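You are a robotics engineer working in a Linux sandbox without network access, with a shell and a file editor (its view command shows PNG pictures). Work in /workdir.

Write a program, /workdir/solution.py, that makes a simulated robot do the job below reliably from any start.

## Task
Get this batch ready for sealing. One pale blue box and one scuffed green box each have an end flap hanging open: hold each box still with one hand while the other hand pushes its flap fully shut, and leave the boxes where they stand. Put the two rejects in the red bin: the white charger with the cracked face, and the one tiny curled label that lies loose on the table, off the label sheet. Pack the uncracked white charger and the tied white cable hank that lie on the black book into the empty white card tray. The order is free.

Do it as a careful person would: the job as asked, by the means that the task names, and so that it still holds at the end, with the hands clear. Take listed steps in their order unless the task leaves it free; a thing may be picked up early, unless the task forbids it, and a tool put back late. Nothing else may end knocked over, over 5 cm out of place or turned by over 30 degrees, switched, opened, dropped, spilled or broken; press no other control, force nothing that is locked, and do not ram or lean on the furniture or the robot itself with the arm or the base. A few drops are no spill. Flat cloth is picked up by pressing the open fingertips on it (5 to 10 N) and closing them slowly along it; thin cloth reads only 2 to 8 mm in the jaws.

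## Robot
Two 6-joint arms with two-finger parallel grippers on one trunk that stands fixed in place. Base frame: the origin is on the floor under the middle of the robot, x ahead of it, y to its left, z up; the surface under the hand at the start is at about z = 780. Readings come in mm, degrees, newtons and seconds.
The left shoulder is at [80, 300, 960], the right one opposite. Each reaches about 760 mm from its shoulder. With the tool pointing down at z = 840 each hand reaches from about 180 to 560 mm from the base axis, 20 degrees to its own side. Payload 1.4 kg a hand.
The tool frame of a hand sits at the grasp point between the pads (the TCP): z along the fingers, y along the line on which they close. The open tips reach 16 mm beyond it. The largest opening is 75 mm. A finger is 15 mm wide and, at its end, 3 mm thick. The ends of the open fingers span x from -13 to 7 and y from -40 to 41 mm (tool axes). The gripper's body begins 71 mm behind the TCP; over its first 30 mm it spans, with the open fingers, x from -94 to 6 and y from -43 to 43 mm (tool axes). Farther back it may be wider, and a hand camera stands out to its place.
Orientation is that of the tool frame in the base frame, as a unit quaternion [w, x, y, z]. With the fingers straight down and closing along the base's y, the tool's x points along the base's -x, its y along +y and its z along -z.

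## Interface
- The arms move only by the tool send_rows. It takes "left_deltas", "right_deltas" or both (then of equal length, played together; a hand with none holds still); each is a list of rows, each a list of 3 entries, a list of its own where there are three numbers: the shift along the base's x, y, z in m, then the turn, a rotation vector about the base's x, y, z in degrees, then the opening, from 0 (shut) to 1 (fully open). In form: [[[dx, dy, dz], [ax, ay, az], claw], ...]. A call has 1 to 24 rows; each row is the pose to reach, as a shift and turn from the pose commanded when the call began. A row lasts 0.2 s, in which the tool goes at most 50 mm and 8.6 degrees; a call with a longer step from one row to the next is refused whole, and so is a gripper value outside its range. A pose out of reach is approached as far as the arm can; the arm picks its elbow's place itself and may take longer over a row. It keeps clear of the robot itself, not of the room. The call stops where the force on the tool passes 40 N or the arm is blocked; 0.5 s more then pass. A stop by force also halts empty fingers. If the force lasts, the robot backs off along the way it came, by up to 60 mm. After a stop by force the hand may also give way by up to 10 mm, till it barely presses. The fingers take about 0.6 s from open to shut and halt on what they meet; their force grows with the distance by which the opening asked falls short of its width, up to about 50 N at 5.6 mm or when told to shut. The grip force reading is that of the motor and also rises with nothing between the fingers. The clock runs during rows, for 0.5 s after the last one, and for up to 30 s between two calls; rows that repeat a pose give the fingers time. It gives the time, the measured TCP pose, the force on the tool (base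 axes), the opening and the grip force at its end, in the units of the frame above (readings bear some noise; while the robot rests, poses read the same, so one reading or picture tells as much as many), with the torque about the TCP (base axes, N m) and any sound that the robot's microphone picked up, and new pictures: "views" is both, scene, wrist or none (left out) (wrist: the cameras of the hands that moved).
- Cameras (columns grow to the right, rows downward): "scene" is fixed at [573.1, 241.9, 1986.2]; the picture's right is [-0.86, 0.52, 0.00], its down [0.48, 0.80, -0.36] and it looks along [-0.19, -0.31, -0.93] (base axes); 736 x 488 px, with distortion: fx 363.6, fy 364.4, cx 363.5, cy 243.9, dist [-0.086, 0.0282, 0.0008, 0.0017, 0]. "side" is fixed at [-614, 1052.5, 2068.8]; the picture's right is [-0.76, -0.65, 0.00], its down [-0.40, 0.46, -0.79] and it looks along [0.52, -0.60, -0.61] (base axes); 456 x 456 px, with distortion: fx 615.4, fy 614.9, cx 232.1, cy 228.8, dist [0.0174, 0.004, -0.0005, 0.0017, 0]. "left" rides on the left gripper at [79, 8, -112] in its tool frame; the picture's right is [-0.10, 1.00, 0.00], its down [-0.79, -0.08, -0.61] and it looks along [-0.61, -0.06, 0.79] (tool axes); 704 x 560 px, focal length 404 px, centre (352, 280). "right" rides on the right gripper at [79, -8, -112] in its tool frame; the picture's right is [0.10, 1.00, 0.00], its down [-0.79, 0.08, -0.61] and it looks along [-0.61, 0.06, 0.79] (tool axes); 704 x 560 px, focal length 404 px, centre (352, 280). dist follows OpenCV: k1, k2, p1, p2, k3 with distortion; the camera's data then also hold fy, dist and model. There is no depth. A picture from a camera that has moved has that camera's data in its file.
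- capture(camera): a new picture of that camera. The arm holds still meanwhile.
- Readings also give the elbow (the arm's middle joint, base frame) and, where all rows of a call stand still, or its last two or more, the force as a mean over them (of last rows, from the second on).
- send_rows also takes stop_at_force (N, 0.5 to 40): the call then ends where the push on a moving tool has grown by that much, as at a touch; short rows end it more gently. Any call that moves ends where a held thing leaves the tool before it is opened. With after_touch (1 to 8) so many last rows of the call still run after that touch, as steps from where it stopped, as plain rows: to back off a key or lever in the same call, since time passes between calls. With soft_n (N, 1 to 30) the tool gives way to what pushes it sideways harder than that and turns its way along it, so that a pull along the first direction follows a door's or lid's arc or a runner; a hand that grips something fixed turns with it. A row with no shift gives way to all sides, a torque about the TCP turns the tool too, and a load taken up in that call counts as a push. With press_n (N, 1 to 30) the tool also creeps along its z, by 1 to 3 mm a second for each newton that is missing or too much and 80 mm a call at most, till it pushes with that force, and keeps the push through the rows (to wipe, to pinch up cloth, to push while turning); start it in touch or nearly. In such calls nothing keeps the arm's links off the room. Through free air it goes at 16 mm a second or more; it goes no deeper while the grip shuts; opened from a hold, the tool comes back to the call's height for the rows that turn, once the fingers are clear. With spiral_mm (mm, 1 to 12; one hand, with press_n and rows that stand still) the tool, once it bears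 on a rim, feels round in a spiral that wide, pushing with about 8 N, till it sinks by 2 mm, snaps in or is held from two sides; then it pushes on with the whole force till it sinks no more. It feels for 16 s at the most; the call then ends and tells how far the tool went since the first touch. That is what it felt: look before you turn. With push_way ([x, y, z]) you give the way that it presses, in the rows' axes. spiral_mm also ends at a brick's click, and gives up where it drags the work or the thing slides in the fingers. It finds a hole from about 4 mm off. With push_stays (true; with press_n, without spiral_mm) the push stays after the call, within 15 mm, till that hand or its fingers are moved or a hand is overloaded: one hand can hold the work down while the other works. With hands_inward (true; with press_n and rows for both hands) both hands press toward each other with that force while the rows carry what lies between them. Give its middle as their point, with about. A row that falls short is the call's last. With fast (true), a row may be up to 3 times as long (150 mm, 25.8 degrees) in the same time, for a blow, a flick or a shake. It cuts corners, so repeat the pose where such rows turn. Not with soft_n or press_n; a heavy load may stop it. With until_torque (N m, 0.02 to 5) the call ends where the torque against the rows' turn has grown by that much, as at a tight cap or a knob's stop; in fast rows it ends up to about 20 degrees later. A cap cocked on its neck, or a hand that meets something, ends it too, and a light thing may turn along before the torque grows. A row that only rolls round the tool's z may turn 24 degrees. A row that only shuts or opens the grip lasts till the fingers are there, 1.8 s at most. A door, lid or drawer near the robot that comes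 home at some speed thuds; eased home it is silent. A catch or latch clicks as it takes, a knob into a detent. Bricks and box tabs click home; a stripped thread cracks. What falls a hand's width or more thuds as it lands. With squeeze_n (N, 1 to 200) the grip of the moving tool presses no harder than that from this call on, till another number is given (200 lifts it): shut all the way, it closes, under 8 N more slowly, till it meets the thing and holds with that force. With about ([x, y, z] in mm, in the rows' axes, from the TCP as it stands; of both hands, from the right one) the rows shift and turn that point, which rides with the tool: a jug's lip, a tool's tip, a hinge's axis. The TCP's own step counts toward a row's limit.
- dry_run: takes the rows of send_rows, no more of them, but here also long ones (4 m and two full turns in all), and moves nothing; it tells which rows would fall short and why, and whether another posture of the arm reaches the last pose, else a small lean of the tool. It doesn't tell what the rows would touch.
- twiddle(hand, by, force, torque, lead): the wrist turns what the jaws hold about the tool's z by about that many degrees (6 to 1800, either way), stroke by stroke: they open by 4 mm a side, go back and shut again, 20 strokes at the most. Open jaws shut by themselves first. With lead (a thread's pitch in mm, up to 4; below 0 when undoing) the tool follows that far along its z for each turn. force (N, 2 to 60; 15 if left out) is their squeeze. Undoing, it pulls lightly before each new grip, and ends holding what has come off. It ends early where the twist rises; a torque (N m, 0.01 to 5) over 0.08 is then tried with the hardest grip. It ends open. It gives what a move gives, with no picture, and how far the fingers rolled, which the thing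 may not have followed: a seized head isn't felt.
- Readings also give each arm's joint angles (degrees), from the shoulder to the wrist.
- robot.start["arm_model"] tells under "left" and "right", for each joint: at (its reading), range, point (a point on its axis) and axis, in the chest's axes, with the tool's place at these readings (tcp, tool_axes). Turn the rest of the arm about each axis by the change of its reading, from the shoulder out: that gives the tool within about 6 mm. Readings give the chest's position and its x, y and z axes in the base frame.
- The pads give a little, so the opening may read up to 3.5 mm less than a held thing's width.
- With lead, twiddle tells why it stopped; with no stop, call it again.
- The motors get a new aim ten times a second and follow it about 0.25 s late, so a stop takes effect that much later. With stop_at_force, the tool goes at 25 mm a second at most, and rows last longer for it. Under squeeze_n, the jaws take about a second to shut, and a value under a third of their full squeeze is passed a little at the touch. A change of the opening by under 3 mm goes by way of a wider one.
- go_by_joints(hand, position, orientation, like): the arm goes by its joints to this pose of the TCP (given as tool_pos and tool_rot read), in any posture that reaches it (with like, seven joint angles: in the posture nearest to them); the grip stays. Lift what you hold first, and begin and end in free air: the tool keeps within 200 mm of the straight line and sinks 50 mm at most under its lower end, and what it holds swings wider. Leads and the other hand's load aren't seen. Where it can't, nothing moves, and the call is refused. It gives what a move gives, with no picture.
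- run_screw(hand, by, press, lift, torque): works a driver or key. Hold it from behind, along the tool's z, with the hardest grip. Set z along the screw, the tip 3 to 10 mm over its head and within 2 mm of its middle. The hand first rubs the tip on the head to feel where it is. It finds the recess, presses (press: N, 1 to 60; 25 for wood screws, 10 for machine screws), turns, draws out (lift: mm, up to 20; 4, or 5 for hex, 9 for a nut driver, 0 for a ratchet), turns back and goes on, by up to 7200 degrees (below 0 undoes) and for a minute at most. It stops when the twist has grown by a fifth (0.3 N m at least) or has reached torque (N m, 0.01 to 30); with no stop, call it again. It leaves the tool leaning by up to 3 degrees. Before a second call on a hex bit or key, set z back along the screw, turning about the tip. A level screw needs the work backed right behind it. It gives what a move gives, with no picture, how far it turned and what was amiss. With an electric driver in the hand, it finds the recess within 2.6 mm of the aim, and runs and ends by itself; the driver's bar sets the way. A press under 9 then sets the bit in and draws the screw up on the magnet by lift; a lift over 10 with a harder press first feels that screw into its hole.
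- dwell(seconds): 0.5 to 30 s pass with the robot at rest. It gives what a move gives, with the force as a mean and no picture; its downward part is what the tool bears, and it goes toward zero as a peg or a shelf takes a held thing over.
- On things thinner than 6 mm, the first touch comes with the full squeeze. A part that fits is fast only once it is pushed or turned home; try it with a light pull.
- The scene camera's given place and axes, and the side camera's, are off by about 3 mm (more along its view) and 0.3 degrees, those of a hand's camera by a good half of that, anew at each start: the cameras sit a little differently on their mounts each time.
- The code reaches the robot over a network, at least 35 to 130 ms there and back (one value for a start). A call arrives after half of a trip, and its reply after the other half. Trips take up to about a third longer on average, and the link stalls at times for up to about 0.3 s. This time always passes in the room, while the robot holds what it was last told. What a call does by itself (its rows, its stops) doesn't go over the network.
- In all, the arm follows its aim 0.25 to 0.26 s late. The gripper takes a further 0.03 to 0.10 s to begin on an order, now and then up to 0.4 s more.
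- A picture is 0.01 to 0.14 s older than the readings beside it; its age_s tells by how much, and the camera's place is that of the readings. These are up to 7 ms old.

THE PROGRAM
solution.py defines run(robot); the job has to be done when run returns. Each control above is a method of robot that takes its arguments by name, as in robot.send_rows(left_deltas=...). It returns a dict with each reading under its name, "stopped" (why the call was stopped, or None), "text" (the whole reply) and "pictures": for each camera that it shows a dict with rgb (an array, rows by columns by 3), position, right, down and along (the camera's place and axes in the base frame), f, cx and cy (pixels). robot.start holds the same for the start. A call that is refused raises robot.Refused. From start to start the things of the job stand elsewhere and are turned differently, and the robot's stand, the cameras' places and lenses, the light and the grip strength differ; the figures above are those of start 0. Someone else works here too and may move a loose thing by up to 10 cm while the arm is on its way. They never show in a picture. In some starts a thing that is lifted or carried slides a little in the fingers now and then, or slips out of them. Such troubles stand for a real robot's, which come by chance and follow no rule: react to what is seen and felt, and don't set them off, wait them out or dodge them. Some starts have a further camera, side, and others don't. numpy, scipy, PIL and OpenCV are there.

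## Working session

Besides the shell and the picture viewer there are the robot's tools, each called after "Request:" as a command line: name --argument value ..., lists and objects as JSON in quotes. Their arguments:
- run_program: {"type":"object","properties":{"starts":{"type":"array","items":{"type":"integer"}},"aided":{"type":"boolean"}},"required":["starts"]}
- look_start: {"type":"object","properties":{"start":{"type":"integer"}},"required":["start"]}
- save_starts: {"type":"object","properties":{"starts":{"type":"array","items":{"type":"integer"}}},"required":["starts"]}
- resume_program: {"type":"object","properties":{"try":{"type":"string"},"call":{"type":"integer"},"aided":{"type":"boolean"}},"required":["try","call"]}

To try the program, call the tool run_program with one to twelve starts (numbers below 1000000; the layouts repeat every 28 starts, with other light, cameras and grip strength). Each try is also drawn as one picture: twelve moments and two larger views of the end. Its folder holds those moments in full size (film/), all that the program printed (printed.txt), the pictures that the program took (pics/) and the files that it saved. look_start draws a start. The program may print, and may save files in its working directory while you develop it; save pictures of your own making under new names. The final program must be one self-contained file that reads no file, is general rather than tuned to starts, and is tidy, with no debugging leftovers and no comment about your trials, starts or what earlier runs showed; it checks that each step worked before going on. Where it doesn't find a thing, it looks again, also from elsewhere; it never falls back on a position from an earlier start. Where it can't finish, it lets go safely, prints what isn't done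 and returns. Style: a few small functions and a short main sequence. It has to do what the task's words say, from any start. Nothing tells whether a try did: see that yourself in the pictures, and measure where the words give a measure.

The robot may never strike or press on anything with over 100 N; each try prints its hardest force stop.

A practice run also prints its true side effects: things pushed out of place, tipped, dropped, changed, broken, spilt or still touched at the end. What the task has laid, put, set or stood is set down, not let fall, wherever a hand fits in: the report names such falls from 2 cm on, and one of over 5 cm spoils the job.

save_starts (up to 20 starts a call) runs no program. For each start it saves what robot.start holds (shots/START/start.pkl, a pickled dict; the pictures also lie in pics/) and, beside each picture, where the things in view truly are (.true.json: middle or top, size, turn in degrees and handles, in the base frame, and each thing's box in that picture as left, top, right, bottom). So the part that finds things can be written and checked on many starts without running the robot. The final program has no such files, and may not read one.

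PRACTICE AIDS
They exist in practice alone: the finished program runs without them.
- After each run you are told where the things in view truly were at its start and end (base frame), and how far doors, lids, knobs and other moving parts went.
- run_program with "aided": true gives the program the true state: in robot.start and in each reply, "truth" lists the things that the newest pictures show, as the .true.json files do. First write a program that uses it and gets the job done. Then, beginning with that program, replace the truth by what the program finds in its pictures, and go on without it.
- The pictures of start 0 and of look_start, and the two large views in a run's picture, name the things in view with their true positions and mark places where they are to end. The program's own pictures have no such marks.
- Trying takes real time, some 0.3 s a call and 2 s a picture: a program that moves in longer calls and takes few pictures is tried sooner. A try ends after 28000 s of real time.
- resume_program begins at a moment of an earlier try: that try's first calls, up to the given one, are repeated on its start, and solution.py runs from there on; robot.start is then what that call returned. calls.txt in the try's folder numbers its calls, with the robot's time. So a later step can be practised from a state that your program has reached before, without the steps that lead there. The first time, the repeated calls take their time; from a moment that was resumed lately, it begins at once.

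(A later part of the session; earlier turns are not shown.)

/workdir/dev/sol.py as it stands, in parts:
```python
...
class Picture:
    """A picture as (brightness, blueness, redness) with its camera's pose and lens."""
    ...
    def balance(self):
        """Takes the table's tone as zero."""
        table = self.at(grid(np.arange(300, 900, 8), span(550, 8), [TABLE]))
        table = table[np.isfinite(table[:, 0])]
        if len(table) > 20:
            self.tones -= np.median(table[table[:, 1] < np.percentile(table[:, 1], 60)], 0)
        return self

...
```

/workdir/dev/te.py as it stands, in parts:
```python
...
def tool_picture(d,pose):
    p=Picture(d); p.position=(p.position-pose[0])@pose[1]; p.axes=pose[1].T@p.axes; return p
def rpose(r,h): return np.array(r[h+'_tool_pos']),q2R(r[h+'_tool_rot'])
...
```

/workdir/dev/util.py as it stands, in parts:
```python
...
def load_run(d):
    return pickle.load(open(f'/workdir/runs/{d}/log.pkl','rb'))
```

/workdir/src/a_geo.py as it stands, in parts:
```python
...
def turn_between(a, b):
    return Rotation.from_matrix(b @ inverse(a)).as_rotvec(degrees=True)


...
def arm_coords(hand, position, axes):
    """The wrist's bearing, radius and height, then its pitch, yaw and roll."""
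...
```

```bash
cd /workdir; cat dev/te.py; cat dev/tv.py; cat dev/tp.py; cat dev/util.py; cat dev/mk.sh; cat dev/mont.py; ls . dev runs shots | head -150
```

```text
from tv import *
from util import q2R
from mont import mont
import copy
def tool_picture(d,pose):
    p=Picture(d); p.position=(p.position-pose[0])@pose[1]; p.axes=pose[1].T@p.axes; return p
def rpose(r,h): return np.array(r[h+'_tool_pos']),q2R(r[h+'_tool_rot'])
def replay(run,s,W=None,show=False):
    L=load_run(run); _,Tr=load_start(s)
    shots=[(h,d,rpose(r,h),r[h+'_width']) for t,r in L for h,d in r.get('pictures',{}).items() if h in SIDE]
    if W is None:
        W=World(); d=[r['pictures']['scene'] for t,r in L if 'scene' in r.get('pictures',{})][1]
        for n in SHAPES: W.put(n,true_place(n,Tr)+[3,-4,1],793 if n in('charger','hank') else TABLE)
        for n in FLAPS: W.put_flap(n,50)
        p=Picture(d); p0,a0=p.position,p.axes
        print('scene',W.observe(p,'scene',lambda e:(p0+e[3:],turn(e[:3])@a0)),[W.places[n]-true_place(n,Tr) for n in LANDMARKS])
        W.mount={}
        for h in SIDE:
            P=[tool_picture(d,pose) for hh,d,pose,w in shots if hh==h and w>74]
            P[0].tones=np.mean([p.tones for p in P],0); W.mount[h]=mount_shift(h,P[0]); print(h,len(P),W.mount[h])
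    last={}; ims=[]
    for h,d,pose,w in shots:
        if h in last: W.arm_moved(h,last[h],pose)
        last[h]=pose
        p=tool_picture(d,pose); p.position+=W.mount[h]; p0,a0=p.position,p.axes
        for H in hand_hulls(w): p.blank(H,4)
        def aim(e):
            T,R=corrected(h,pose,e); return T+R@p0,R@a0
        before=W.true_pose(h,pose); t0=time.time(); sh=[]
        ff=W.fine_fit
        def spy(*a):
            o=ff(*a); sh.append((o[2],len(a[1]))); return o
        W.fine_fit=spy; ok=W.observe(p,h,aim); del W.fine_fit
        after=W.true_pose(h,pose)
        print(h[0],arm_coords(h,*pose).round().astype(int),ok,'%.2f %d'%(sh[-1] if sh else (0,0)),'jump',after[0]-before[0],'%.1f'%norm(turn_between(before[1],after[1])),'err',after[0]-pose[0],'tipz %.1f'%(after[0]+after[1]@TIP)[2])
        im=d['rgb'][...,::-1].copy()
        for n in LANDMARKS: 
            if ((W.blocks(n)[0].centre-p.position)@p.axes[:,2])>60: draw(im,p,W.blocks(n),(0,255,255))
        ims.append(im[:400])
    print([W.places[n]-true_place(n,Tr) for n in LANDMARKS],W.flap('blue box'),W.flap('green box'))
    for h in SIDE: print(W.state[W.slot[h]])
    return W,ims
if __name__=='__main__':
    W,ims=replay('004_start21',21)
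    cv2.imwrite('/workdir/m.png',(255*(np.vstack([np.hstack([cv2.resize(i,None,fx=.7,fy=.7) for i in ims[k:k+4]]) for k in range(0,16,4)])/255)**.7).astype(np.uint8))
from util import load_start, load_run, STARTS
from sol import *
import time,sys
np.set_printoptions(precision=1,suppress=True,linewidth=200)
NM={'blue box':'blue','green box':'green','book':'book','tray':'tray','bin':'bin','charger':'charger','cracked charger':'reject','hank':'hank','label':'label'}
def true_place(name,Tr):
    t=Tr[NM[name]].copy()
    off={'charger':9,'cracked charger':9,'label':-4.5}.get(name,0)
    t[:2]+=(rot('z',t[2])@[0,off,0])[:2]; return t
def draw(im,pic,blocks,col,k=1):
    for b in blocks:
        m,p,o,t=edges(b,1000)
        for a,c in zip(m-p,m+p):
            u=pic.project(np.array([a,c])@b.axes.T+b.centre)*k
            cv2.line(im,tuple((u[0]*8).astype(int)),tuple((u[1]*8).astype(int)),col,1,cv2.LINE_AA,3)
def reach(p): return np.maximum(norm(p-(60,300)),norm(p-(60,-300)))<735
def scene_test(d,Tr,tag):
    pic=Picture(d).balance(); im=cv2.resize(d['rgb'][...,::-1],None,fx=3,fy=3,interpolation=cv2.INTER_CUBIC); out=[]; known=[]
    for name in ('blue box','green box','book','tray','bin','cracked charger'):
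        area=(220,760,-720,620); z=TABLE
        al=reach if name in FLAPS else (lambda p:np.min([distance(np.c_[p,p[:,0]*0+785],b) for b in known],0)>10)
        pl,sc=locate(pic,name,area,lambda p:z,allowed=al); known+=placed(shape(name),pl,z)
        if name=='green box': known+=stacks(pic,known)
        e=pl-true_place(name,Tr) if NM[name] in Tr else pl*np.nan; e[2]=wrap(e[2],180 if name in('book','tray','bin') else 360)
        out.append('%s %s%.0f/%.0f %.2f'%(name[:3],'!' if norm(e[:2])>20 or abs(e[2])>8 else '',norm(e[:2]),e[2],sc))
    draw(im,pic,known,(0,255,255),3)
    sp=specks(pic,area); print(tag,' | '.join(out),'specks',[int(norm(p-Tr['label'][:2])) for p in sp])
    c=pic.project(np.array([500,-100,800.]))*3
    return cv2.getRectSubPix(im,(660,1000),tuple(map(float,c)))
if __name__=='__main__':
  ims=[]
  for s in (0,21,25):
    L=load_run(f'004_start{s}'); _,Tr=load_start(s)
    ims.append(scene_test([r['pictures']['scene'] for t,r in L if 'scene' in r.get('pictures',{})][1],Tr,s))
  cv2.imwrite('/workdir/m.png',np.hstack(ims))
  for s in STARTS[:27]:
    d,Tr=load_start(s); scene_test(d['pictures']['scene'],Tr,s)
from tv import *
import sys
class FA:
    def __init__(s,w,h): s.world=w; s.hand=h; s.load=None; s.pose=arm_pose(h,np.array([0,300,150,10,0,0.]))
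def mkworld(s):
    d,Tr=load_start(s); W=World()
    for n in SHAPES: W.put(n,true_place(n,Tr),793 if n in('charger','hank') else TABLE)
    o=Tr['blue'][:2]-[470,-110]
    W.stacks=placed([block(85,66,(0,74))],(680+o[0],-160+o[1],5))+placed([block(76,98,(0,122))],(675+o[0],-375+o[1],3))
    return W
def desc(a,pl,k=-1):
    p,R=pl.poses[k]; e=Rotation.from_matrix(R@DOWN).as_euler('ZXY',degrees=True)
    return 'c%.0f t%.0f l%.0f z%.0f sl%.0f rm%.0f'%(pl.cost,-e[2],e[1],p[2],slack(arm_coords(a.hand,p,R)),min(clearance(a.hand,p[None],R[None],hand_balls(pl.width,a.load),a.world.obstacles())[0] for p,R in pl.poses))
def carry(W,h,n,c):
    a=FA(W,h); out=n[:5]+': '
    try:
        g=plan_grasp(a,n,tilt_for(W,h,c)); out+=desc(a,g)
        p,R=g.poses[-1]; a.load=Load(n,(W.point(n)-p)@R,R.T@rot('z',W.places[n][2])); del W.places[n]; a.pose=g.poses[0]
        q=plan_set_down(a,c); out+=' > '+desc(a,q); plan_route(a,q.poses[0],q.width,None)
        p,R=q.poses[-1]; A=R@a.load.axes; out+=' d%.0f'%np.degrees(np.arccos(min(A[2,2],1)))
        W.put(n,np.r_[(p+R@a.load.origin)[:2],azimuth(A[:,0])],782)
    except Trouble as t: out+=' !!! '+str(t)
    return out
def flap(W,n):
    res=[]
    for p,h in(('right','left'),('left','right')):
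        try:
            a,b=FA(W,p),FA(W,h); x=plan_push(a,n); y=plan_hold(b,n,swept(p,x)); res.append((x.cost+y.cost,n[:5]+' '+p[0]+' '+desc(a,x,1)+' hold '+desc(b,y)))
        except Trouble: pass
    W.flaps[n]=0
    return min(res)[1] if res else n+' !!!'
if __name__=='__main__':
  for s in (map(int,sys.argv[2:]) if sys.argv[2:] else [s for s in range(28) if s!=17]):
    W=mkworld(s); t0=time.time(); m=sys.argv[1]; o=[]
    if 'b' in m: o+=[carry(W,'right',n,'bin') for n in('label','cracked charger')]
    if 't' in m: o+=[carry(W,'left',n,'tray') for n in('charger','hank')]
    if 'f' in m: o+=[flap(W,n) for n in FLAPS]
    print(s,' | '.join(o),'%.0fs'%(time.time()-t0),flush=True)
import numpy as np, cv2, pickle, json, os, glob
from scipy.spatial.transform import Rotation as Rot
def load_start(s):
    d=pickle.load(open(f'/workdir/shots/{s}/start.pkl','rb'))
    T=[]
    for c in d['pictures']:
        T+=json.load(open(f'/workdir/shots/{s}/pics/000_{c}.true.json'))['things']
    o=truth(T)
    for k in range(s%28,90,28):
        for f in glob.glob(f'/workdir/shots/{k}/pics/*.true.json'): o={**truth(json.load(open(f))['things']),**o}
    o.setdefault('label',np.r_[o['blue'][:2]+[-90,-140],-90])
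    return d,o
KEY={'unsealed speaker box':'blue','scuffed charger box':'green','cracked wall charger':'reject','wall charger':'charger','tied cable hank':'hank','tally book':'book','card tray inside':'tray','reject bin':'bin','curled stray label':'label'}
def truth(T):
    o={}
    for t in T:
        if t['name'] in KEY:
            c=t.get('centre',t.get('top')); o[KEY[t['name']]]=np.array([c[0],c[1],t['yaw']])
    return o
STARTS=[s for s in range(400) if os.path.exists(f'/workdir/shots/{s}/start.pkl')]
def proj(p,P):
    d=np.asarray(P,float)-p['position']; z=d@p['along']
    x=(d@p['right'])/z; y=(d@p['down'])/z
    if 'dist' in p:
        k1,k2,p1,p2,k3=p['dist']; r=x*x+y*y; g=1+r*(k1+r*(k2+r*k3))
        x,y=x*g+2*p1*x*y+p2*(r+2*x*x),y*g+p1*(r+2*y*y)+2*p2*x*y
    return np.stack([p['cx']+p['f']*x,p['cy']+p.get('fy',p['f'])*y],-1),z
def ortho(p,z,x0,x1,y0,y1,res):
    X,Y=np.meshgrid(np.arange(x1,x0,-res),np.arange(y1,y0,-res),indexing='ij')
    uv,_=proj(p,np.stack([X,Y,np.full_like(X,z,float)],-1))
    return cv2.remap(p['rgb'],uv[...,0].astype(np.float32)-.5,uv[...,1].astype(np.float32)-.5,cv2.INTER_CUBIC)
def q2R(q): return Rot.from_quat([q[1],q[2],q[3],q[0]]).as_matrix()
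def load_run(d):
    return pickle.load(open(f'/workdir/runs/{d}/log.pkl','rb'))
cd /workdir/src; cat [a-z]_*.py > /workdir/dev/sol.py
import sys,cv2,numpy as np,os
def mont(files,out,cols=2,w=704,gamma=0.7):
    ims=[]
    for f in files:
        im=cv2.imread(f) if isinstance(f,str) else f
        h=int(w*560/704)
        sc=min(w/im.shape[1],h/im.shape[0])
        im=cv2.resize(im,None,fx=sc,fy=sc,interpolation=cv2.INTER_AREA if sc<1 else cv2.INTER_CUBIC)
        im=(255*(im/255.)**gamma).astype(np.uint8)
        c=np.zeros((h,w,3),np.uint8); c[:im.shape[0],:im.shape[1]]=im[:h,:w]
        if isinstance(f,str): cv2.putText(c,os.path.basename(f)[:-4],(5,18),0,0.55,(0,255,255),1)
        ims.append(c)
    while len(ims)%cols: ims.append(np.zeros_like(ims[0]))
    cv2.imwrite(out,np.vstack([np.hstack(ims[i:i+cols]) for i in range(0,len(ims),cols)]))
if __name__=='__main__':
    cols=int(sys.argv[1]); w=int(sys.argv[2])
    mont(sys.argv[3:],'/workdir/m.png',cols,w)
.:
dev
m.png
m0.png
m1.png
m2.png
m3.png
m4.png
pics
runs
shots
solution.py
src
start0
tab.py

dev:
aid.py
base0.py
col.py
e1.py
e2.py
e3.py
errfit.py
errfit2.py
errs.pkl
fit0.py
kin.py
mk.sh
mont.py
o1.txt
o2.txt
shape.py
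shape2.py
sol.py
t1.py
t2.py
t3.py
t4.py
t5.py
t6.py
t7.py
te.py
tp.py
tv.py
util.py

runs:
003_start0
004_start0
004_start21
004_start25
007_start0
008_start0
009_start0

shots:
0
1
10
11
12
13
14
15
16
18
19
2
20
21
22
23
24
25
26
27
28
29
3
30
31
32
33
34
35
36
37
38
39
4
40
41
42
43
44
46
47
48
49
5
50
51
52
53
54
55
56
57
58
59
6
60
61
62
63
64
65
66
67
68
69
7
70
71
72
74
75
76
77
78
79
8
80
9
```

```bash
cd /workdir; cat solution.py | head -220; ls runs/009_start0; cat runs/009_start0/calls.txt | head -40
```

```text
import numpy as np, cv2, pickle, time
from scipy.spatial.transform import Rotation as Rot

UP = np.array([0., 0., 1.])
SIDE = {'left': 1, 'right': -1}
DOWN = np.diag([-1., 1., -1.])
WRIST = np.array([-44.2, 0., -166.1])
def rot(axis, deg):
    return Rot.from_euler(axis, deg, degrees=True).as_matrix()
def wrap(a, period=360.):
    return (a + period / 2) % period - period / 2
def facing(heading, tilt=0.):
    return rot('z', heading) @ rot('y', -tilt) @ DOWN
def arm_coords(hand, p, R):
    w = p + R @ WRIST - [60, 300 * SIDE[hand], 960]
    az = np.degrees(np.arctan2(w[1], w[0]))
    pitch, lean, roll = Rot.from_matrix(rot('z', -az) @ R @ DOWN).as_euler('YXZ', degrees=True)
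    return np.array([az, np.hypot(w[0], w[1]), w[2], -pitch, lean, roll])
def arm_pose(hand, c):
    az, r, z, pitch, lean, roll = c
    R = rot('z', az) @ rot('YXZ', [-pitch, lean, roll]) @ DOWN
    return rot('z', az) @ [r, 0, z] + [60, 300 * SIDE[hand], 960] - R @ WRIST, R
def joints(c):
    az, r, z, pitch, lean, roll = c
    x, z = r - 20 - 74 * np.sin(np.radians(pitch)), z + 74 * np.cos(np.radians(pitch))
    d = np.hypot(x, z)
    bend = np.arccos(np.clip((d * d - 264 ** 2 - 252.2 ** 2) / (2 * 264 * 252.2), -1, 1))
    sh = np.degrees(np.arctan2(x, z) - np.arctan2(252.2 * np.sin(bend), 264 + 252.2 * np.cos(bend)))
    el = np.degrees(bend) + 13.76
    return d, sh, el, 180 - pitch - sh - el
def reachable(hand, p, R):
    c = arm_coords(hand, p, R)
    d, sh, el, wr = joints(c)
    return d < 510 and el < 165 and abs(wr) < 85 and abs(c[4]) < 80 and abs(c[5]) < 113
def log(*a):
    print(*a, file=open('log.txt', 'a'))
class Bot:
    def __init__(s, robot):
        s.r = robot; s.last = robot.start; s.claw = {'left': 1., 'right': 1.}; s.log = []; s.truth = {}
        s.note(robot.start, 'start')
    def note(s, rep, tag=''):
        if 'left_tool_pos' in rep: s.last = rep
        for t in rep.get('truth', []):
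            if t['name'] != 'card tray' and 'centre' in t or t['name'] == 'card tray inside': s.truth[t['name']] = t
        s.log.append((tag, {**{k: v for k, v in s.last.items() if k not in ('pictures','truth')}, **rep}))
        return rep
    def T(s, k):
        t = s.truth[{'blue':'unsealed speaker box','green':'scuffed charger box','reject':'cracked wall charger','charger':'wall charger','hank':'tied cable hank','book':'tally book','tray':'card tray inside','bin':'reject bin','label':'curled stray label'}[k]]
        c = t.get('centre', t.get('top'))
        return np.array(c, float), t['yaw']
    def pose(s, h):
        w, x, y, z = s.last[h + '_tool_rot']
        return np.array(s.last[h + '_tool_pos']), Rot.from_quat([x, y, z, w]).as_matrix()
    def play(s, h, poses, **kw):
        p0, R0 = s.pose(h)
        for i in range(0, len(poses), 24):
            rows = [[list((p - p0) / 1000), list(Rot.from_matrix(R @ R0.T).as_rotvec(degrees=True)), s.claw[h]] for p, R in poses[i:i + 24]]
            rep = s.note(s.r.send_rows(**{h + '_deltas': rows}, **kw), ('rows', h, rows, kw))
            p0, R0 = poses[min(i + 23, len(poses) - 1)]
            if rep['stopped']: break
        p1, R1 = s.pose(h)
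        extra = [l for l in rep['text'].split('\n') if not l.startswith(('left_', 'right_', 'chest', 'clock', 'left joints', 'right joints', 'truth'))]
        log('%5.1f' % rep['clock'], h, poses[-1][0].round(1), 'err', (p1 - poses[-1][0]).round(1), Rot.from_matrix(R1 @ poses[-1][1].T).as_rotvec(degrees=True).round(1), 'F', rep[h + '_ft_force'], 'w', rep[h + '_width'], rep[h + '_grasp_force'], [e[:200] for e in extra] or '')
        return rep
    def line(s, h, p=None, R=None, claw=None, step=30, hold=1, **kw):
        p0, R0 = s.pose(h)
        p = p0 if p is None else np.array(p, float); R = R0 if R is None else R
        w = Rot.from_matrix(R @ R0.T).as_rotvec()
        if claw is not None: s.claw[h] = claw
        n = int(max(1, np.ceil(np.linalg.norm(p - p0) / step), np.ceil(np.degrees(np.linalg.norm(w)) / 7)))
        return s.play(h, [(p0 + (p - p0) * min(k / n, 1), Rot.from_rotvec(w * min(k / n, 1)).as_matrix() @ R0) for k in range(1, n + 1 + hold)], **kw)
    def swing(s, h, p, R, claw=None, **kw):
        if claw is not None: s.claw[h] = claw
        a, b = arm_coords(h, *s.pose(h)), arm_coords(h, np.array(p, float), R)
        for n in range(1, 200):
            P = [arm_pose(h, a + (b - a) * k / n) for k in range(n + 1)]
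            if all(np.linalg.norm(q[0] - r[0]) < 40 and np.degrees(Rot.from_matrix(q[1] @ r[1].T).magnitude()) < 8 for q, r in zip(P, P[1:])): break
        return s.play(h, P[1:] + P[-1:], **kw)
    def settle(s, h, p, R, tol=1.5, n=6, **kw):
        for i in range(n):
            if np.linalg.norm(s.pose(h)[0] - p) < tol: break
            s.line(h, p, R, hold=0)
    def cap(s, c): return s.note(s.r.capture(camera=c), 'cap')['pictures'][c]
    def park(s, h):
        s.swing(h, *arm_pose(h, [80 * SIDE[h], 270, 190, 10, 0, 0]))
    def save(s): pickle.dump(s.log, open('log.pkl', 'wb'))
def proj(p,P):
    d=np.asarray(P,float)-p['position']; z=d@p['along']
    x=(d@p['right'])/z; y=(d@p['down'])/z
    if 'dist' in p:
        k1,k2,p1,p2,k3=p['dist']; r=x*x+y*y; g=1+r*(k1+r*(k2+r*k3))
        x,y=x*g+2*p1*x*y+p2*(r+2*x*x),y*g+p1*(r+2*y*y)+2*p2*x*y
    return np.stack([p['cx']+p['f']*x,p['cy']+p.get('fy',p['f'])*y],-1),z
SZ={'blue':(83,133,780,841),'green':(117,151,780,817),'book':(155,210,780,793),'tray':(109,122,780,807)}
def cuboid_edges(a,b,z0,z1):
    E=[]; lo=np.array([-a/2,-b/2,z0]); hi=np.array([a/2,b/2,z1]); I=np.eye(3)
    for k in range(3):
        i,j=(k+1)%3,(k+2)%3
        for si in(-1,1):
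            for sj in(-1,1):
                A=lo.copy(); A[i]=hi[i] if si>0 else lo[i]; A[j]=hi[j] if sj>0 else lo[j]
                B=A.copy(); B[k]=hi[k]
                E.append((A,B,si*I[i],sj*I[j]))
    return E
def hand_parts(w):
    P=[]
    for s in(-1,1):
        P.append([[x,s*(w/2+t),z] for z,xs,T in((17,(-2,8),4),(-25,(-40,6),13),(-55,(-95,5),26)) for x in xs for t in(0,T)])
    P.append([[x,y,z] for x in(-95,6) for y in(-w/2-26,w/2+26) for z in(-52,-68)])
    P.append([[x,y,z] for x in(-95,7) for y in(-46,46) for z in(-60,-100)])
    return [np.array(p,float) for p in P]
def hand_mask(p,T,R,w):
    m=np.zeros(p['rgb'].shape[:2],np.uint8)
    for P in hand_parts(w):
        cv2.fillConvexPoly(m,cv2.convexHull(proj(p,P@R.T+T)[0].astype(np.int32)),1)
    return cv2.dilate(m,np.ones((17,17),np.uint8))
def feats(rgb):
    L=np.log(rgb.astype(np.float32)+15)
    return np.stack([L.mean(-1),2*(L[...,2]-(L[...,0]+L[...,1])/2),2*(L[...,0]-L[...,1])],-1)
def moved(p,x,T):
    Q=Rot.from_rotvec(x[:3],degrees=True).as_matrix()
    return {**p,'position':Q@(p['position']-T)+T+x[3:6],**{k:Q@p[k] for k in('right','down','along')}}
def hidden(C,P,pose,size):
    a,b,z0,z1=size; Rz=rot('z',pose[2]); o=np.array([pose[0],pose[1],0])
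    c=(C-o)@Rz; d=(P-o)@Rz-c
    t0=(np.array([-a/2,-b/2,z0])-c)/d; t1=(np.array([a/2,b/2,z1])-c)/d
    n=np.minimum(t0,t1).max(-1); f=np.maximum(t0,t1).min(-1)
    return (n<f)&(n<0.98)&(f>0)
OCC={'reject':(50,72,780,808),'charger':(50,72,793,821),'hank':(28,90,793,810),'bin':(150,235,780,905)}
def chunks(p,Tr,mask):
    out=[]
    for k,size in SZ.items():
        if k not in Tr: continue
        Rz=rot('z',Tr[k][2]); o=np.array([*Tr[k][:2],0])
        for A,B,n1,n2 in cuboid_edges(*size):
            if k=='book' and (n1[0]<0 or n2[0]<0): continue
            if k=='green' and (n1[1]<0 or n2[1]<0) and not (n1[2]>0 or n2[2]>0): continue
            A,B=Rz@A+o,Rz@B+o; v=p['position']-A
            if max(v@Rz@n1,v@Rz@n2)<0: continue
            n=max(1,int(np.linalg.norm(B-A)/18))
            for i in range(n):
                t=(i+np.linspace(.1,.9,7))/n
                out.append((k,A+t[:,None]*(B-A)))
    P=np.array([c[1] for c in out]); K=np.array([c[0] for c in out])
    uv,z=proj(p,P); H,W=mask.shape
    ok=((z>30)&(uv[...,0]>3)&(uv[...,0]<W-3)&(uv[...,1]>3)&(uv[...,1]<H-3)).all(1)
    for k,size in {**SZ,**OCC}.items():
        if k in Tr: ok&=~(hidden(p['position'],P,Tr[k],size).any(1)&(K!=k))
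    return P[ok],K[ok]
def sample(F,uv):
    s=uv.shape[:-1]; u=(uv.reshape(-1,2)-.5).astype(np.float32)
    n=len(u); pad=(-n)%1000; u=np.vstack([u,np.zeros((pad,2),np.float32)]).reshape(-1,1000,2)
    return cv2.remap(F,u,None,cv2.INTER_LINEAR,borderMode=cv2.BORDER_REPLICATE).reshape(n+pad,-1)[:n].reshape(*s,-1)
def normals(uv):
    t=uv[...,-1,:]-uv[...,0,:]; t/=np.linalg.norm(t,axis=-1,keepdims=True)
    return np.stack([-t[...,1],t[...,0]],-1)
def register(p,T,R,w,Tr,draw=None):
    F=feats(p['rgb']); mask=hand_mask(p,T,R,w); M=mask.astype(np.float32)
    P,K=chunks(p,Tr,mask)
    if len(P)<8: return None
    Fb=cv2.GaussianBlur(F,(0,0),2.5)
    best=(-1,None)
    g=np.arange(-8,8.1,.8)
    S=np.stack(np.meshgrid(g,g),-1).reshape(-1,2)*7
    for roll in np.arange(-8,8.1,1.5):
        q=moved(p,np.r_[p['along']*roll,0,0,0],p['position'])
        for s in S/7:
            pass
        for a in g:
            qs=[moved(q,np.r_[p['right']*a+p['down']*b,0,0,0],T) for b in g]
            uv=np.array([proj(qq,P[:,::3])[0] for qq in qs]); n=normals(uv)[...,None,:]
            d=np.linalg.norm((sample(Fb,uv+3*n)-sample(Fb,uv-3*n)).mean(2),axis=-1)
            ok=sample(M,uv)[...,0].max(2)<.1
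            sc=(np.where(ok,d/(d+.25),.2)).sum(1); i=sc.argmax()
            if sc[i]>best[0]: best=(sc[i],qs[i])
    q=best[1]
    Q=np.array([q[k] for k in('right','down','along')]).T@np.array([p[k] for k in('right','down','along')])
    x=np.r_[Rot.from_matrix(Q).as_rotvec(degrees=True),q['position']-(Q@(p['position']-T)+T)]
    Fs=cv2.GaussianBlur(F,(0,0),.8)
    for rng in (14,10,7,5,3,3):
        q=moved(p,x,T); P,K=chunks(q,Tr,mask); uv=proj(q,P)[0]; n=normals(uv)
        ok=sample(M,uv)[...,0].max(1)<.1; P,K,uv,n=P[ok],K[ok],uv[ok],n[ok]
        if len(P)<8: return None
        s=np.arange(-rng-1,rng+1.1,.5)
        pr=sample(Fs,uv[:,None]+s[None,:,None,None]*n[:,None,None,:]).mean(2)
        G=np.linalg.norm(pr[:,4:]-pr[:,:-4],axis=-1); s=s[2:-2]
        i=(G*np.exp(-.5*(s/rng)**2)).argmax(1); off=s[i]; gs=G[np.arange(len(i)),i]
        tgt=(uv[:,3]*n).sum(1)+off
        wt=gs**2/(gs**2+.12**2)
        for it in range(3):
            f=lambda x:(proj(moved(p,x,T),P[:,3])[0]*n).sum(1)-tgt
            r=f(x); J=np.array([(f(x+e*1e-2)-r)/1e-2 for e in np.eye(6)]).T
            W=wt/(1+(r/(rng/4))**2)
            pri=np.diag([1/5**2]*3+[1/12**2]*3)
            H=J.T@(J*W[:,None])+pri
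            x=x-np.linalg.solve(H,J.T@(W*r)+pri@x)
    r=f(x)
    im=p['rgb'][...,::-1].copy(); im[mask>0]//=2
    for u,rr in zip(proj(moved(p,x,T),P)[0],r): cv2.line(im,tuple(u[0].astype(int)),tuple(u[-1].astype(int)),(0,255,255) if abs(rr)<1.2 else (0,0,255),1)
    return x,np.sqrt(np.diag(np.linalg.inv(H))),np.mean(abs(r)<1.2),len(r),im

def truths(b):
    o={}
    for k in ('blue','green','reject','charger','hank','book','tray','bin','label'):
        try: c,y=b.T(k); o[k]=np.r_[c[:2],y]
        except KeyError: pass
    return o
def calib(b,h):
    p=b.cap(h); T,R=b.pose(h)
    o=register(p,T,R,b.last[h+'_width'],truths(b))
    if o is None or o[1][3:].max()>2.5: return
    log('calib',h,o[0].round(1),o[1].round(1),o[2],o[3])
    b.E[h]=o[0]
def rd(b,h,p,R):
    x=b.E[h]; return np.array(p,float)-x[3:],Rot.from_rotvec(-x[:3],degrees=True).as_matrix()@R
def tr(b,h):
    return (b.pose(h)[0]+b.E[h][3:]).round(1)
TIP=np.array([3,0,16.])
def run(robot):
    b=Bot(robot); b.E={'left':np.zeros(6),'right':np.zeros(6)}
calls.txt
film
film.png
log.pkl
log.txt
pics
printed.txt
solution.py
1 1.2 s send_rows
2 2.5 s send_rows
3 5.7 s send_rows
4 5.8 s capture
5 8.3 s send_rows
6 8.4 s capture
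7 10.1 s send_rows
8 10.2 s capture
9 11.9 s send_rows
10 12.0 s capture
11 14.1 s send_rows
12 15.7 s dwell
13 18.3 s send_rows
14 20.4 s send_rows
15 22.2 s send_rows
16 23.4 s send_rows
17 24.4 s send_rows
18 25.5 s send_rows
19 26.5 s send_rows
20 27.5 s send_rows
21 28.6 s send_rows
22 29.7 s send_rows
23 29.8 s capture
24 29.9 s capture
25 31.9 s send_rows
26 32.0 s capture
27 33.5 s send_rows
28 34.9 s send_rows
29 35.0 s capture
30 37.3 s send_rows
31 37.4 s capture
32 40.7 s send_rows
33 40.8 s capture
34 42.6 s send_rows
35 42.7 s capture
36 44.5 s send_rows
37 44.7 s capture
38 47.3 s send_rows
39 49.5 s send_rows
40 51.2 s send_rows
```

View /workdir/start0/pics/000_scene.png

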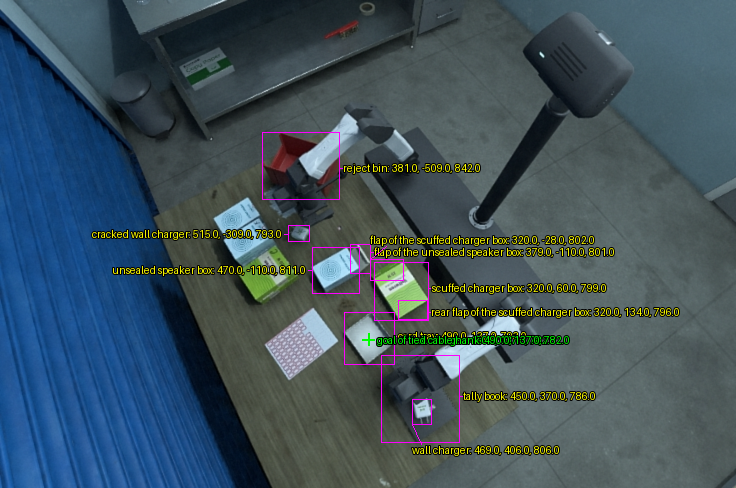

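```bash
cd /workdir/dev; sh mk.sh; export OMP_NUM_THREADS=1 OPENBLAS_NUM_THREADS=1; (python3 tv.py > o1.txt 2>&1 &) ; python3 tp.py f > o2.txt 2>&1; cat o2.txt; sleep 100; cat o1.txt
```

```text
0 blue  l c11 t25 l20 z805 sl48 rm-0 hold c8 t-0 l0 z864 sl21 rm7 | green r c9 t50 l0 z817 sl27 rm-1 hold c3 t-0 l0 z838 sl36 rm7 9s
1 blue  l c8 t50 l-10 z802 sl49 rm-1 hold c12 t45 l0 z863 sl25 rm6 | green r c9 t25 l20 z819 sl46 rm-1 hold c4 t5 l0 z838 sl25 rm7 7s
2 blue  l c11 t-0 l30 z804 sl45 rm-0 hold c6 t-0 l0 z864 sl17 rm7 | green r c9 t50 l0 z817 sl32 rm-1 hold c3 t-0 l0 z838 sl39 rm7 9s
3 blue  l c11 t25 l20 z805 sl54 rm-0 hold c12 t45 l0 z863 sl29 rm6 | green r c9 t25 l20 z819 sl39 rm-1 hold c4 t-0 l0 z838 sl31 rm7 9s
4 blue  l c10 t50 l-20 z802 sl50 rm-1 hold c9 t30 l0 z864 sl32 rm6 | green r c9 t25 l20 z819 sl42 rm-1 hold c5 t5 l0 z838 sl18 rm7 7s
5 blue  l c11 t25 l20 z805 sl54 rm-0 hold c12 t45 l0 z863 sl29 rm6 | green r c9 t25 l20 z819 sl39 rm-1 hold c4 t-0 l0 z838 sl31 rm7 9s
6 blue  l c11 t50 l20 z802 sl44 rm-1 hold c6 t-0 l0 z864 sl16 rm7 | green r c9 t25 l20 z819 sl30 rm-1 hold c4 t-0 l0 z838 sl19 rm7 8s
7 blue  l c11 t30 l20 z804 sl51 rm-0 hold c11 t40 l0 z863 sl26 rm6 | green r c9 t25 l20 z819 sl33 rm-1 hold c4 t-0 l0 z838 sl26 rm7 9s
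8 blue  l c8 t50 l0 z802 sl47 rm-1 hold c12 t50 l0 z862 sl30 rm6 | green r c9 t25 l20 z819 sl58 rm-1 hold c4 t-0 l0 z838 sl27 rm7 4s
9 blue  l c8 t50 l-10 z802 sl49 rm-1 hold c12 t45 l0 z863 sl25 rm6 | green r c9 t25 l20 z819 sl46 rm-1 hold c4 t5 l0 z838 sl25 rm7 6s
10 blue  l c8 t50 l0 z802 sl47 rm-1 hold c12 t50 l0 z862 sl30 rm6 | green r c9 t25 l20 z819 sl58 rm-1 hold c4 t-0 l0 z838 sl27 rm7 4s
11 blue  l c11 t25 l20 z805 sl46 rm-0 hold c9 t-0 l0 z864 sl20 rm7 | green r c9 t50 l0 z817 sl25 rm-1 hold c4 t-0 l0 z838 sl32 rm7 8s
12 blue  l c11 t25 l20 z805 sl48 rm-0 hold c8 t-0 l0 z864 sl21 rm7 | green r c9 t50 l0 z817 sl27 rm-1 hold c3 t-0 l0 z838 sl36 rm7 9s
13 blue  l c8 t50 l-10 z802 sl49 rm-1 hold c12 t45 l0 z863 sl25 rm6 | green r c9 t25 l20 z819 sl46 rm-1 hold c4 t5 l0 z838 sl25 rm7 7s
14 blue  l c8 t50 l0 z802 sl45 rm-1 hold c13 t45 l0 z863 sl25 rm6 | green r c9 t25 l20 z819 sl51 rm-1 hold c4 t-0 l0 z838 sl23 rm7 6s
15 blue  l c8 t50 l-10 z802 sl49 rm-1 hold c12 t45 l0 z863 sl25 rm6 | green r c9 t25 l20 z819 sl46 rm-1 hold c4 t5 l0 z838 sl25 rm7 7s
16 blue  l c8 t50 l0 z802 sl47 rm-1 hold c12 t50 l0 z862 sl30 rm6 | green r c9 t25 l20 z819 sl58 rm-1 hold c4 t-0 l0 z838 sl27 rm7 4s
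18 blue  l c11 t35 l20 z804 sl43 rm-0 hold c6 t-0 l0 z864 sl24 rm7 | green r c10 t50 l0 z817 sl25 rm-1 hold c4 t-0 l0 z838 sl27 rm7 7s
19 blue  l c8 t50 l-10 z802 sl49 rm-1 hold c12 t45 l0 z863 sl25 rm6 | green r c9 t25 l20 z819 sl46 rm-1 hold c4 t5 l0 z838 sl25 rm7 7s
20 blue  l c11 t25 l20 z805 sl48 rm-0 hold c8 t-0 l0 z864 sl21 rm7 | green r c9 t50 l0 z817 sl27 rm-1 hold c3 t-0 l0 z838 sl36 rm7 9s
21 blue  l c11 t-0 l30 z804 sl50 rm-0 hold c16 t40 l0 z863 sl35 rm6 | green r c9 t25 l20 z819 sl47 rm-1 hold c4 t-0 l0 z838 sl34 rm7 8s
22 blue  l c11 t35 l20 z804 sl43 rm-0 hold c6 t-0 l0 z864 sl24 rm7 | green r c10 t50 l0 z817 sl25 rm-1 hold c4 t-0 l0 z838 sl27 rm7 7s
23 blue  l c11 t25 l20 z805 sl46 rm-0 hold c9 t-0 l0 z864 sl20 rm7 | green r c9 t50 l0 z817 sl25 rm-1 hold c4 t-0 l0 z838 sl32 rm7 10s
24 blue  l c11 t25 l20 z805 sl54 rm-0 hold c12 t45 l0 z863 sl29 rm6 | green r c9 t25 l20 z819 sl39 rm-1 hold c4 t-0 l0 z838 sl31 rm7 10s
25 blue  l c8 t50 l-10 z802 sl49 rm-1 hold c12 t45 l0 z863 sl25 rm6 | green r c9 t25 l20 z819 sl46 rm-1 hold c4 t5 l0 z838 sl25 rm7 8s
26 blue  l c8 t50 l0 z802 sl45 rm-1 hold c13 t45 l0 z863 sl25 rm6 | green r c9 t25 l20 z819 sl51 rm-1 hold c4 t-0 l0 z838 sl23 rm7 7s
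27 blue  l c8 t50 l0 z802 sl45 rm-1 hold c13 t45 l0 z863 sl25 rm6 | green r c9 t25 l20 z819 sl51 rm-1 hold c4 t-0 l0 z838 sl23 rm7 6s
0 blu 2/-0 0.68 | gre 3/-0 0.60 | boo 4/0 0.58 | tra 7/1 0.82 | bin 6/-0 0.70 | cra 6/3 0.71 specks [2, 223]
21 blu 7/-0 0.75 | gre 9/-1 0.63 | boo 11/-0 0.69 | tra 8/2 0.87 | bin 7/-1 0.75 | cra 7/4 0.84 specks [5, 812]
25 blu 13/-1 0.54 | gre 10/1 0.45 | boo 15/0 0.64 | tra 7/1 0.85 | bin 11/-1 0.63 | cra 10/0 0.77 specks [11, 238]
0 blu 4/-1 0.68 | gre 3/1 0.60 | boo !782/-2 0.37 | tra 7/0 0.81 | bin 5/-0 0.44 | cra 5/2 0.63 specks [2]
1 blu 4/1 0.72 | gre 6/1 0.55 | boo 11/0 0.76 | tra 3/-0 0.83 | bin 14/0 0.73 | cra !239/172 0.47 specks [4, 230, 146]
2 blu 4/-2 0.74 | gre 5/-0 0.64 | boo 5/0 0.56 | tra 2/-0 0.90 | bin 5/-0 0.56 | cra !376/-150 0.44 specks [819, 2]
3 blu 9/-1 0.80 | gre 8/-0 0.64 | boo !816/85 0.38 | tra 12/1 0.89 | bin !32/89 0.38 | cra 11/-3 0.78 specks [814, 12, 213]
4 blu 5/0 0.72 | gre 5/1 0.52 | boo 7/0 0.71 | tra 1/0 0.78 | bin 11/-0 0.66 | cra 2/2 0.76 specks [230, 8]
5 blu 8/-1 0.66 | gre 6/1 0.58 | boo 9/-0 0.54 | tra 4/1 0.88 | bin 6/0 0.59 | cra 4/2 0.73 specks [6, 231]
6 blu 8/1 0.62 | gre 7/0 0.61 | boo 7/0 0.77 | tra 8/1 0.91 | bin 7/-0 0.80 | cra 6/2 0.74 specks [825, 224]
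7 blu 7/-1 0.65 | gre 4/0 0.60 | boo 8/-0 0.57 | tra 3/0 0.87 | bin 7/-0 0.69 | cra !229/91 0.39 specks [230]
8 blu 7/1 0.59 | gre 5/1 0.46 | boo 7/0 0.64 | tra 3/0 0.80 | bin 13/0 0.76 | cra 9/-1 0.79 specks [7, 235]
9 blu 2/-1 0.74 | gre 4/1 0.63 | boo 4/-0 0.57 | tra 5/0 0.86 | bin 5/-1 0.39 | cra 6/-1 0.73 specks [220, 4]
10 blu 9/0 0.56 | gre 10/0 0.53 | boo 8/-1 0.69 | tra 9/1 0.88 | bin 6/-1 0.54 | cra 10/-0 0.80 specks [10, 217]
11 blu 5/-1 0.76 | gre 4/-0 0.63 | boo !397/-90 0.30 | tra 4/1 0.87 | bin 12/-2 0.62 | cra !4/-88 0.58 specks [819, 4, 822]
12 blu 4/-1 0.84 | gre 6/-0 0.70 | boo !729/84 0.29 | tra 3/0 0.96 | bin 5/-0 0.56 | cra 6/-2 0.82 specks [8, 819]
13 blu 1/-0 0.74 | gre 3/0 0.51 | boo 6/-1 0.68 | tra 1/-0 0.90 | bin 4/-1 0.62 | cra 3/2 0.84 specks [0, 821]
14 blu 8/-0 0.78 | gre 8/1 0.60 | boo 11/0 0.64 | tra 5/0 0.85 | bin 10/-1 0.66 | cra 5/-1 0.78 specks [6, 231]
15 blu 1/-1 0.72 | gre 2/0 0.59 | boo 3/0 0.65 | tra 4/-0 0.86 | bin 5/-1 0.62 | cra 3/3 0.79 specks [2, 226]
16 blu 2/-0 0.78 | gre 5/-0 0.63 | boo 6/-0 0.65 | tra 3/-0 0.87 | bin 3/0 0.44 | cra 4/1 0.78 specks [4, 223]
18 blu 6/1 0.46 | gre 5/0 0.59 | boo 4/0 0.65 | tra 7/-0 0.84 | bin 6/1 0.79 | cra !985/57 0.45 specks [4, 822]
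19 blu 10/0 0.71 | gre 10/1 0.51 | boo 11/0 0.77 | tra 7/1 0.87 | bin 14/-0 0.60 | cra !198/-13 0.48 specks [235, 8, 812]
20 blu 4/0 0.76 | gre 5/-0 0.62 | boo !78/1 0.32 | tra 3/1 0.93 | bin 9/0 0.49 | cra !754/-32 0.56 specks [817, 2]
21 blu 8/-1 0.75 | gre 9/-1 0.63 | boo 14/0 0.51 | tra !217/-63 0.51 | bin 8/-1 0.64 | cra 7/3 0.84 specks [814, 5]
22 blu 5/3 0.44 | gre 3/-0 0.61 | boo 7/0 0.68 | tra 6/-1 0.91 | bin 3/0 0.86 | cra 5/-1 0.79 specks [821]
23 blu 7/-0 0.82 | gre 7/-1 0.53 | boo 5/-1 0.61 | tra 6/-0 0.95 | bin !56/0 0.59 | cra !288/78 0.46 specks [7, 810, 224]
24 blu 10/0 0.68 | gre 10/0 0.61 | boo 10/-2 0.46 | tra 13/2 0.83 | bin 14/1 0.54 | cra 13/0 0.73 specks [10, 811]
25 blu 13/-1 0.60 | gre 10/1 0.45 | boo 15/-0 0.70 | tra 8/1 0.85 | bin 12/-0 0.61 | cra 11/0 0.68 specks [11, 238]
26 blu 1/0 0.77 | gre 5/-0 0.62 | boo !476/-1 0.48 | tra 2/-0 0.89 | bin 6/-0 0.62 | cra !674/-44 0.84 specks [2]
27 blu 2/-0 0.53 | gre 2/0 0.52 | boo 5/-1 0.70 | tra 5/0 0.90 | bin 2/-0 0.68 | cra 3/-1 0.85 specks [2, 223, 824]
```

```bash
cd /workdir/dev; cat > t8.py <<'E'
from te import *
L=load_run('004_start21')
for t,r in L:
    for h,d in r.get('pictures',{}).items():
        if h=='right':
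            p=Picture(d); q=tool_picture(d,rpose(r,h)); t0=p.tones.copy(); p.balance()
            print(d['position'],np.round(d['along'],5).tolist(),q.position.round(2).tolist(),(t0-p.tones)[0,0].round(2).tolist(),d['rgb'][450:550,300:400].mean((0,1)).round(1), d.get('age_s'))
print({k:v for k,v in d.items() if k!='rgb'})
L=load_run('009_start0')
print(L[14][1]['text'])
E
python3 t8.py; ls ../runs/009_start0/pics | head; cat ../runs/009_start0/printed.txt | tail -30; df -h /workdir | tail -1
```

```text
[ 319.3 -310.   995.8] [0.6144, 0.0665, -0.7862] [79.02, -8.35, -112.21] [4.269999980926514, -0.10000000149011612, -0.09000000357627869] [41.5 51.2 54.9] 0.039
[ 326.2  -29.9 1066.1] [0.8083, -0.0989, -0.5804] [79.15, -8.82, -112.0] [4.5, -0.11999999731779099, -0.07999999821186066] [33.2 42.9 48.1] 0.04
[ 514.2 -206.9 1018.6] [0.0335, 0.937, -0.3476] [79.79, -7.93, -113.07] [4.53000020980835, -0.11999999731779099, -0.07999999821186066] [16.2 20.9 24.2] 0.02
[ 377.1  -20.1 1022.7] [-0.0613, 0.9311, -0.3594] [79.6, -7.85, -112.94] [4.489999771118164, -0.12999999523162842, -0.07999999821186066] [19.1 24.9 27.3] 0.019
[378.6 -18.4 971.4] [-0.0602, 0.9321, -0.3573] [79.57, -7.98, -112.64] [4.550000190734863, -0.11999999731779099, -0.09000000357627869] [21.8 28.1 30.3] 0.034
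[ 228.2   55.6 1051. ] [0.8264, 0.3214, -0.4624] [79.55, -8.63, -112.21] [4.480000019073486, -0.11999999731779099, -0.09000000357627869] [26.6 35.4 40.7] 0.03
[227.5  57.1 975. ] [0.8193, 0.3057, -0.485] [79.43, -8.59, -112.43] [4.449999809265137, -0.10999999940395355, -0.10000000149011612] [25.7 33.7 37.8] 0.044
[ 366.2 -168.8 1084.7] [0.761, -0.0398, -0.6476] [79.24, -8.81, -111.77] [4.360000133514404, -0.11999999731779099, -0.09000000357627869] [32.8 42.2 47.3] 0.018
[ 393.2 -116.2 1047.1] [0.741, -0.2935, -0.6039] [78.71, -8.51, -112.37] [4.289999961853027, -0.11999999731779099, -0.07999999821186066] [29.1 38.5 43.8] 0.021
[ 356.2 -517.3 1051.6] [0.7635, 0.0676, -0.6422] [78.76, -8.84, -112.2] [4.369999885559082, -0.3700000047683716, -0.07000000029802322] [28.2 35.2 37.9] 0.018
[ 460.2 -342.7 1038.5] [0.1861, -0.8019, -0.5677] [77.9, -8.14, -111.81] [4.019999980926514, -0.3100000023841858, 0.6000000238418579] [32.8 41.4 44.8] 0.024
[ 403.1 -203.4 1040.2] [0.5809, 0.73, -0.36] [79.54, -8.09, -112.61] [4.559999942779541, -0.11999999731779099, -0.09000000357627869] [24.1 30.  32.5] 0.024
{'position': array([ 403.1, -203.4, 1040.2]), 'right': array([-0.8,  0.6, -0. ]), 'down': array([0.2, 0.3, 0.9]), 'along': array([ 0.6,  0.7, -0.4]), 'f': 403.7, 'cx': 352.0, 'cy': 280.0, 'age_s': 0.024}
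clock: 20.4
left_tool_pos: [505.2, -97.8, 862.4]
left_tool_rot: [0.237, 0.362, 0.897, -0.088]
left_ft_force: [-2.1, 1.7, -0.4]
left_torque: [-0.03, -0.02, -0.02]
left_width: 0.0
left_grasp_force: 37.2
left_joint angles: [41.9, 71.8, 0.0, 20.3, 58.6, 89.7, -2.1]
left_elbow: [262.2, 119.2, 1042.0]
right_tool_pos: [353.3, -114.8, 832.7]
right_tool_rot: [0.364, -0.103, 0.924, 0.061]
right_ft_force: [-4.2, -1.6, 2.7]
right_torque: [0.01, -0.05, -0.08]
right_width: 0.0
right_grasp_force: 35.5
right_joint angles: [36.7, 5.6, 0.0, 144.9, -11.9, 104.1, 18.7]
right_elbow: [96.9, -273.1, 1223.1]
right joints allow a turn about the tool's z of: [100.0, -140.0]
chest position: [-0.0, -0.0, 960.1]
chest axes: [[1.0, 0.0, 0.0], [0.0, 1.0, 0.0], [0.0, 0.0, 1.0]]
000_left.json
000_left.png
000_right.json
000_right.png
000_scene.json
000_scene.png
000_side.json
000_side.png
005_left.json
005_left.png
/dev/vda        252G  2.2G   79G   3% /
```

```bash
cd /workdir/dev; cat > t8.py <<'E'
from te import *
np.set_printoptions(precision=2)
for run in ('004_start21','009_start0'):
  L=load_run(run); q0=None
  for t,r in L:
    for h,d in r.get('pictures',{}).items():
        if h=='right':
            p=Picture(d); T,R=rpose(r,h); q=tool_picture(d,(T,R))
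            if q0 is None: q0=q
            print(p.position-(T+R@q0.position),turn_between(R@q0.axes,p.axes),arm_coords(h,T,R).round())
E
python3 t8.py
```

```text
[0. 0. 0.] [ 0. -0. -0.] [ -0. 382.  91.   0.   0.   0.]
[-0.15 -0.45 -0.23] [-0.01 -0.03  0.1 ] [ 35. 450. 194.  12. -12. -45.]
[-0.52 -1.06  0.32] [ 0.13  0.06 -0.01] [ 21. 483. 169.  16.  28.  60.]
[-0.49 -0.87  0.33] [0.03 0.1  0.09] [ 49. 475. 173.  24.  20.  36.]
[-0.37 -0.69  0.09] [0.09 0.07 0.08] [ 49. 477. 122.  24.  20.  36.]
[-0.37 -0.42 -0.21] [ 0.03 -0.01  0.03] [ 57. 465. 192.  19. -16. -37.]
[-0.37 -0.37  0.04] [0.03 0.04 0.02] [ 57. 468. 113.  18. -16. -37.]
[-0.19 -0.44 -0.47] [ 0.08 -0.05  0.01] [ 17. 434. 203.  11.  -5. -24.]
[ 0.16 -0.27  0.24] [-0.08  0.1   0.06] [ 18. 453. 171.  12. -10. -44.]
[ 0.27 -0.49  0.06] [-0.01  0.14  0.16] [-27. 453. 171.  12.   5.  28.]
[ 0.4  -1.14 -0.03] [-0.07  0.15  0.05] [-18. 447. 167.   8. -16. -61.]
[-0.63 -0.31  0.08] [ 0.    0.03 -0.03] [ 22. 421. 190.  29.  13.  22.]
[0. 0. 0.] [-0. -0. -0.] [ -0. 382.  91.   0.  -0.   0.]
[ 0.41 -0.06 -0.37] [ 0.12 -0.08 -0.12] [ 44. 245.  87.  40. -23. -25.]
[ 0.67 -0.1  -0.33] [ 0.09 -0.09 -0.1 ] [ 44. 240.  40.  42. -24. -27.]
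[ 0.17  0.01 -0.48] [-0.05 -0.1  -0.12] [ 32. 298.  33.  42. -12. -15.]
[ 0.36  0.06 -0.26] [-0.01  0.02 -0.13] [ 38. 259.  33.  41. -16. -20.]
[0.61 0.39 0.  ] [-0.01 -0.09 -0.14] [ 33. 226.  86.  43. -12. -16.]
[ 0.7   0.14 -0.25] [ 0.11  0.01 -0.14] [ 29. 281.  68.  27.  35.  45.]
[ 0.43 -0.   -0.12] [ 0.1  -0.09 -0.19] [ 31. 283.  16.  34.  31.  39.]
[ 0.62 -0.01 -0.56] [ 0.22 -0.13 -0.13] [ 38. 300.  -3.  37.  21.  36.]
[ 0.74  0.48 -0.59] [ 0.14 -0.03 -0.1 ] [ 34. 284.  -3.  39.  31.  42.]
```

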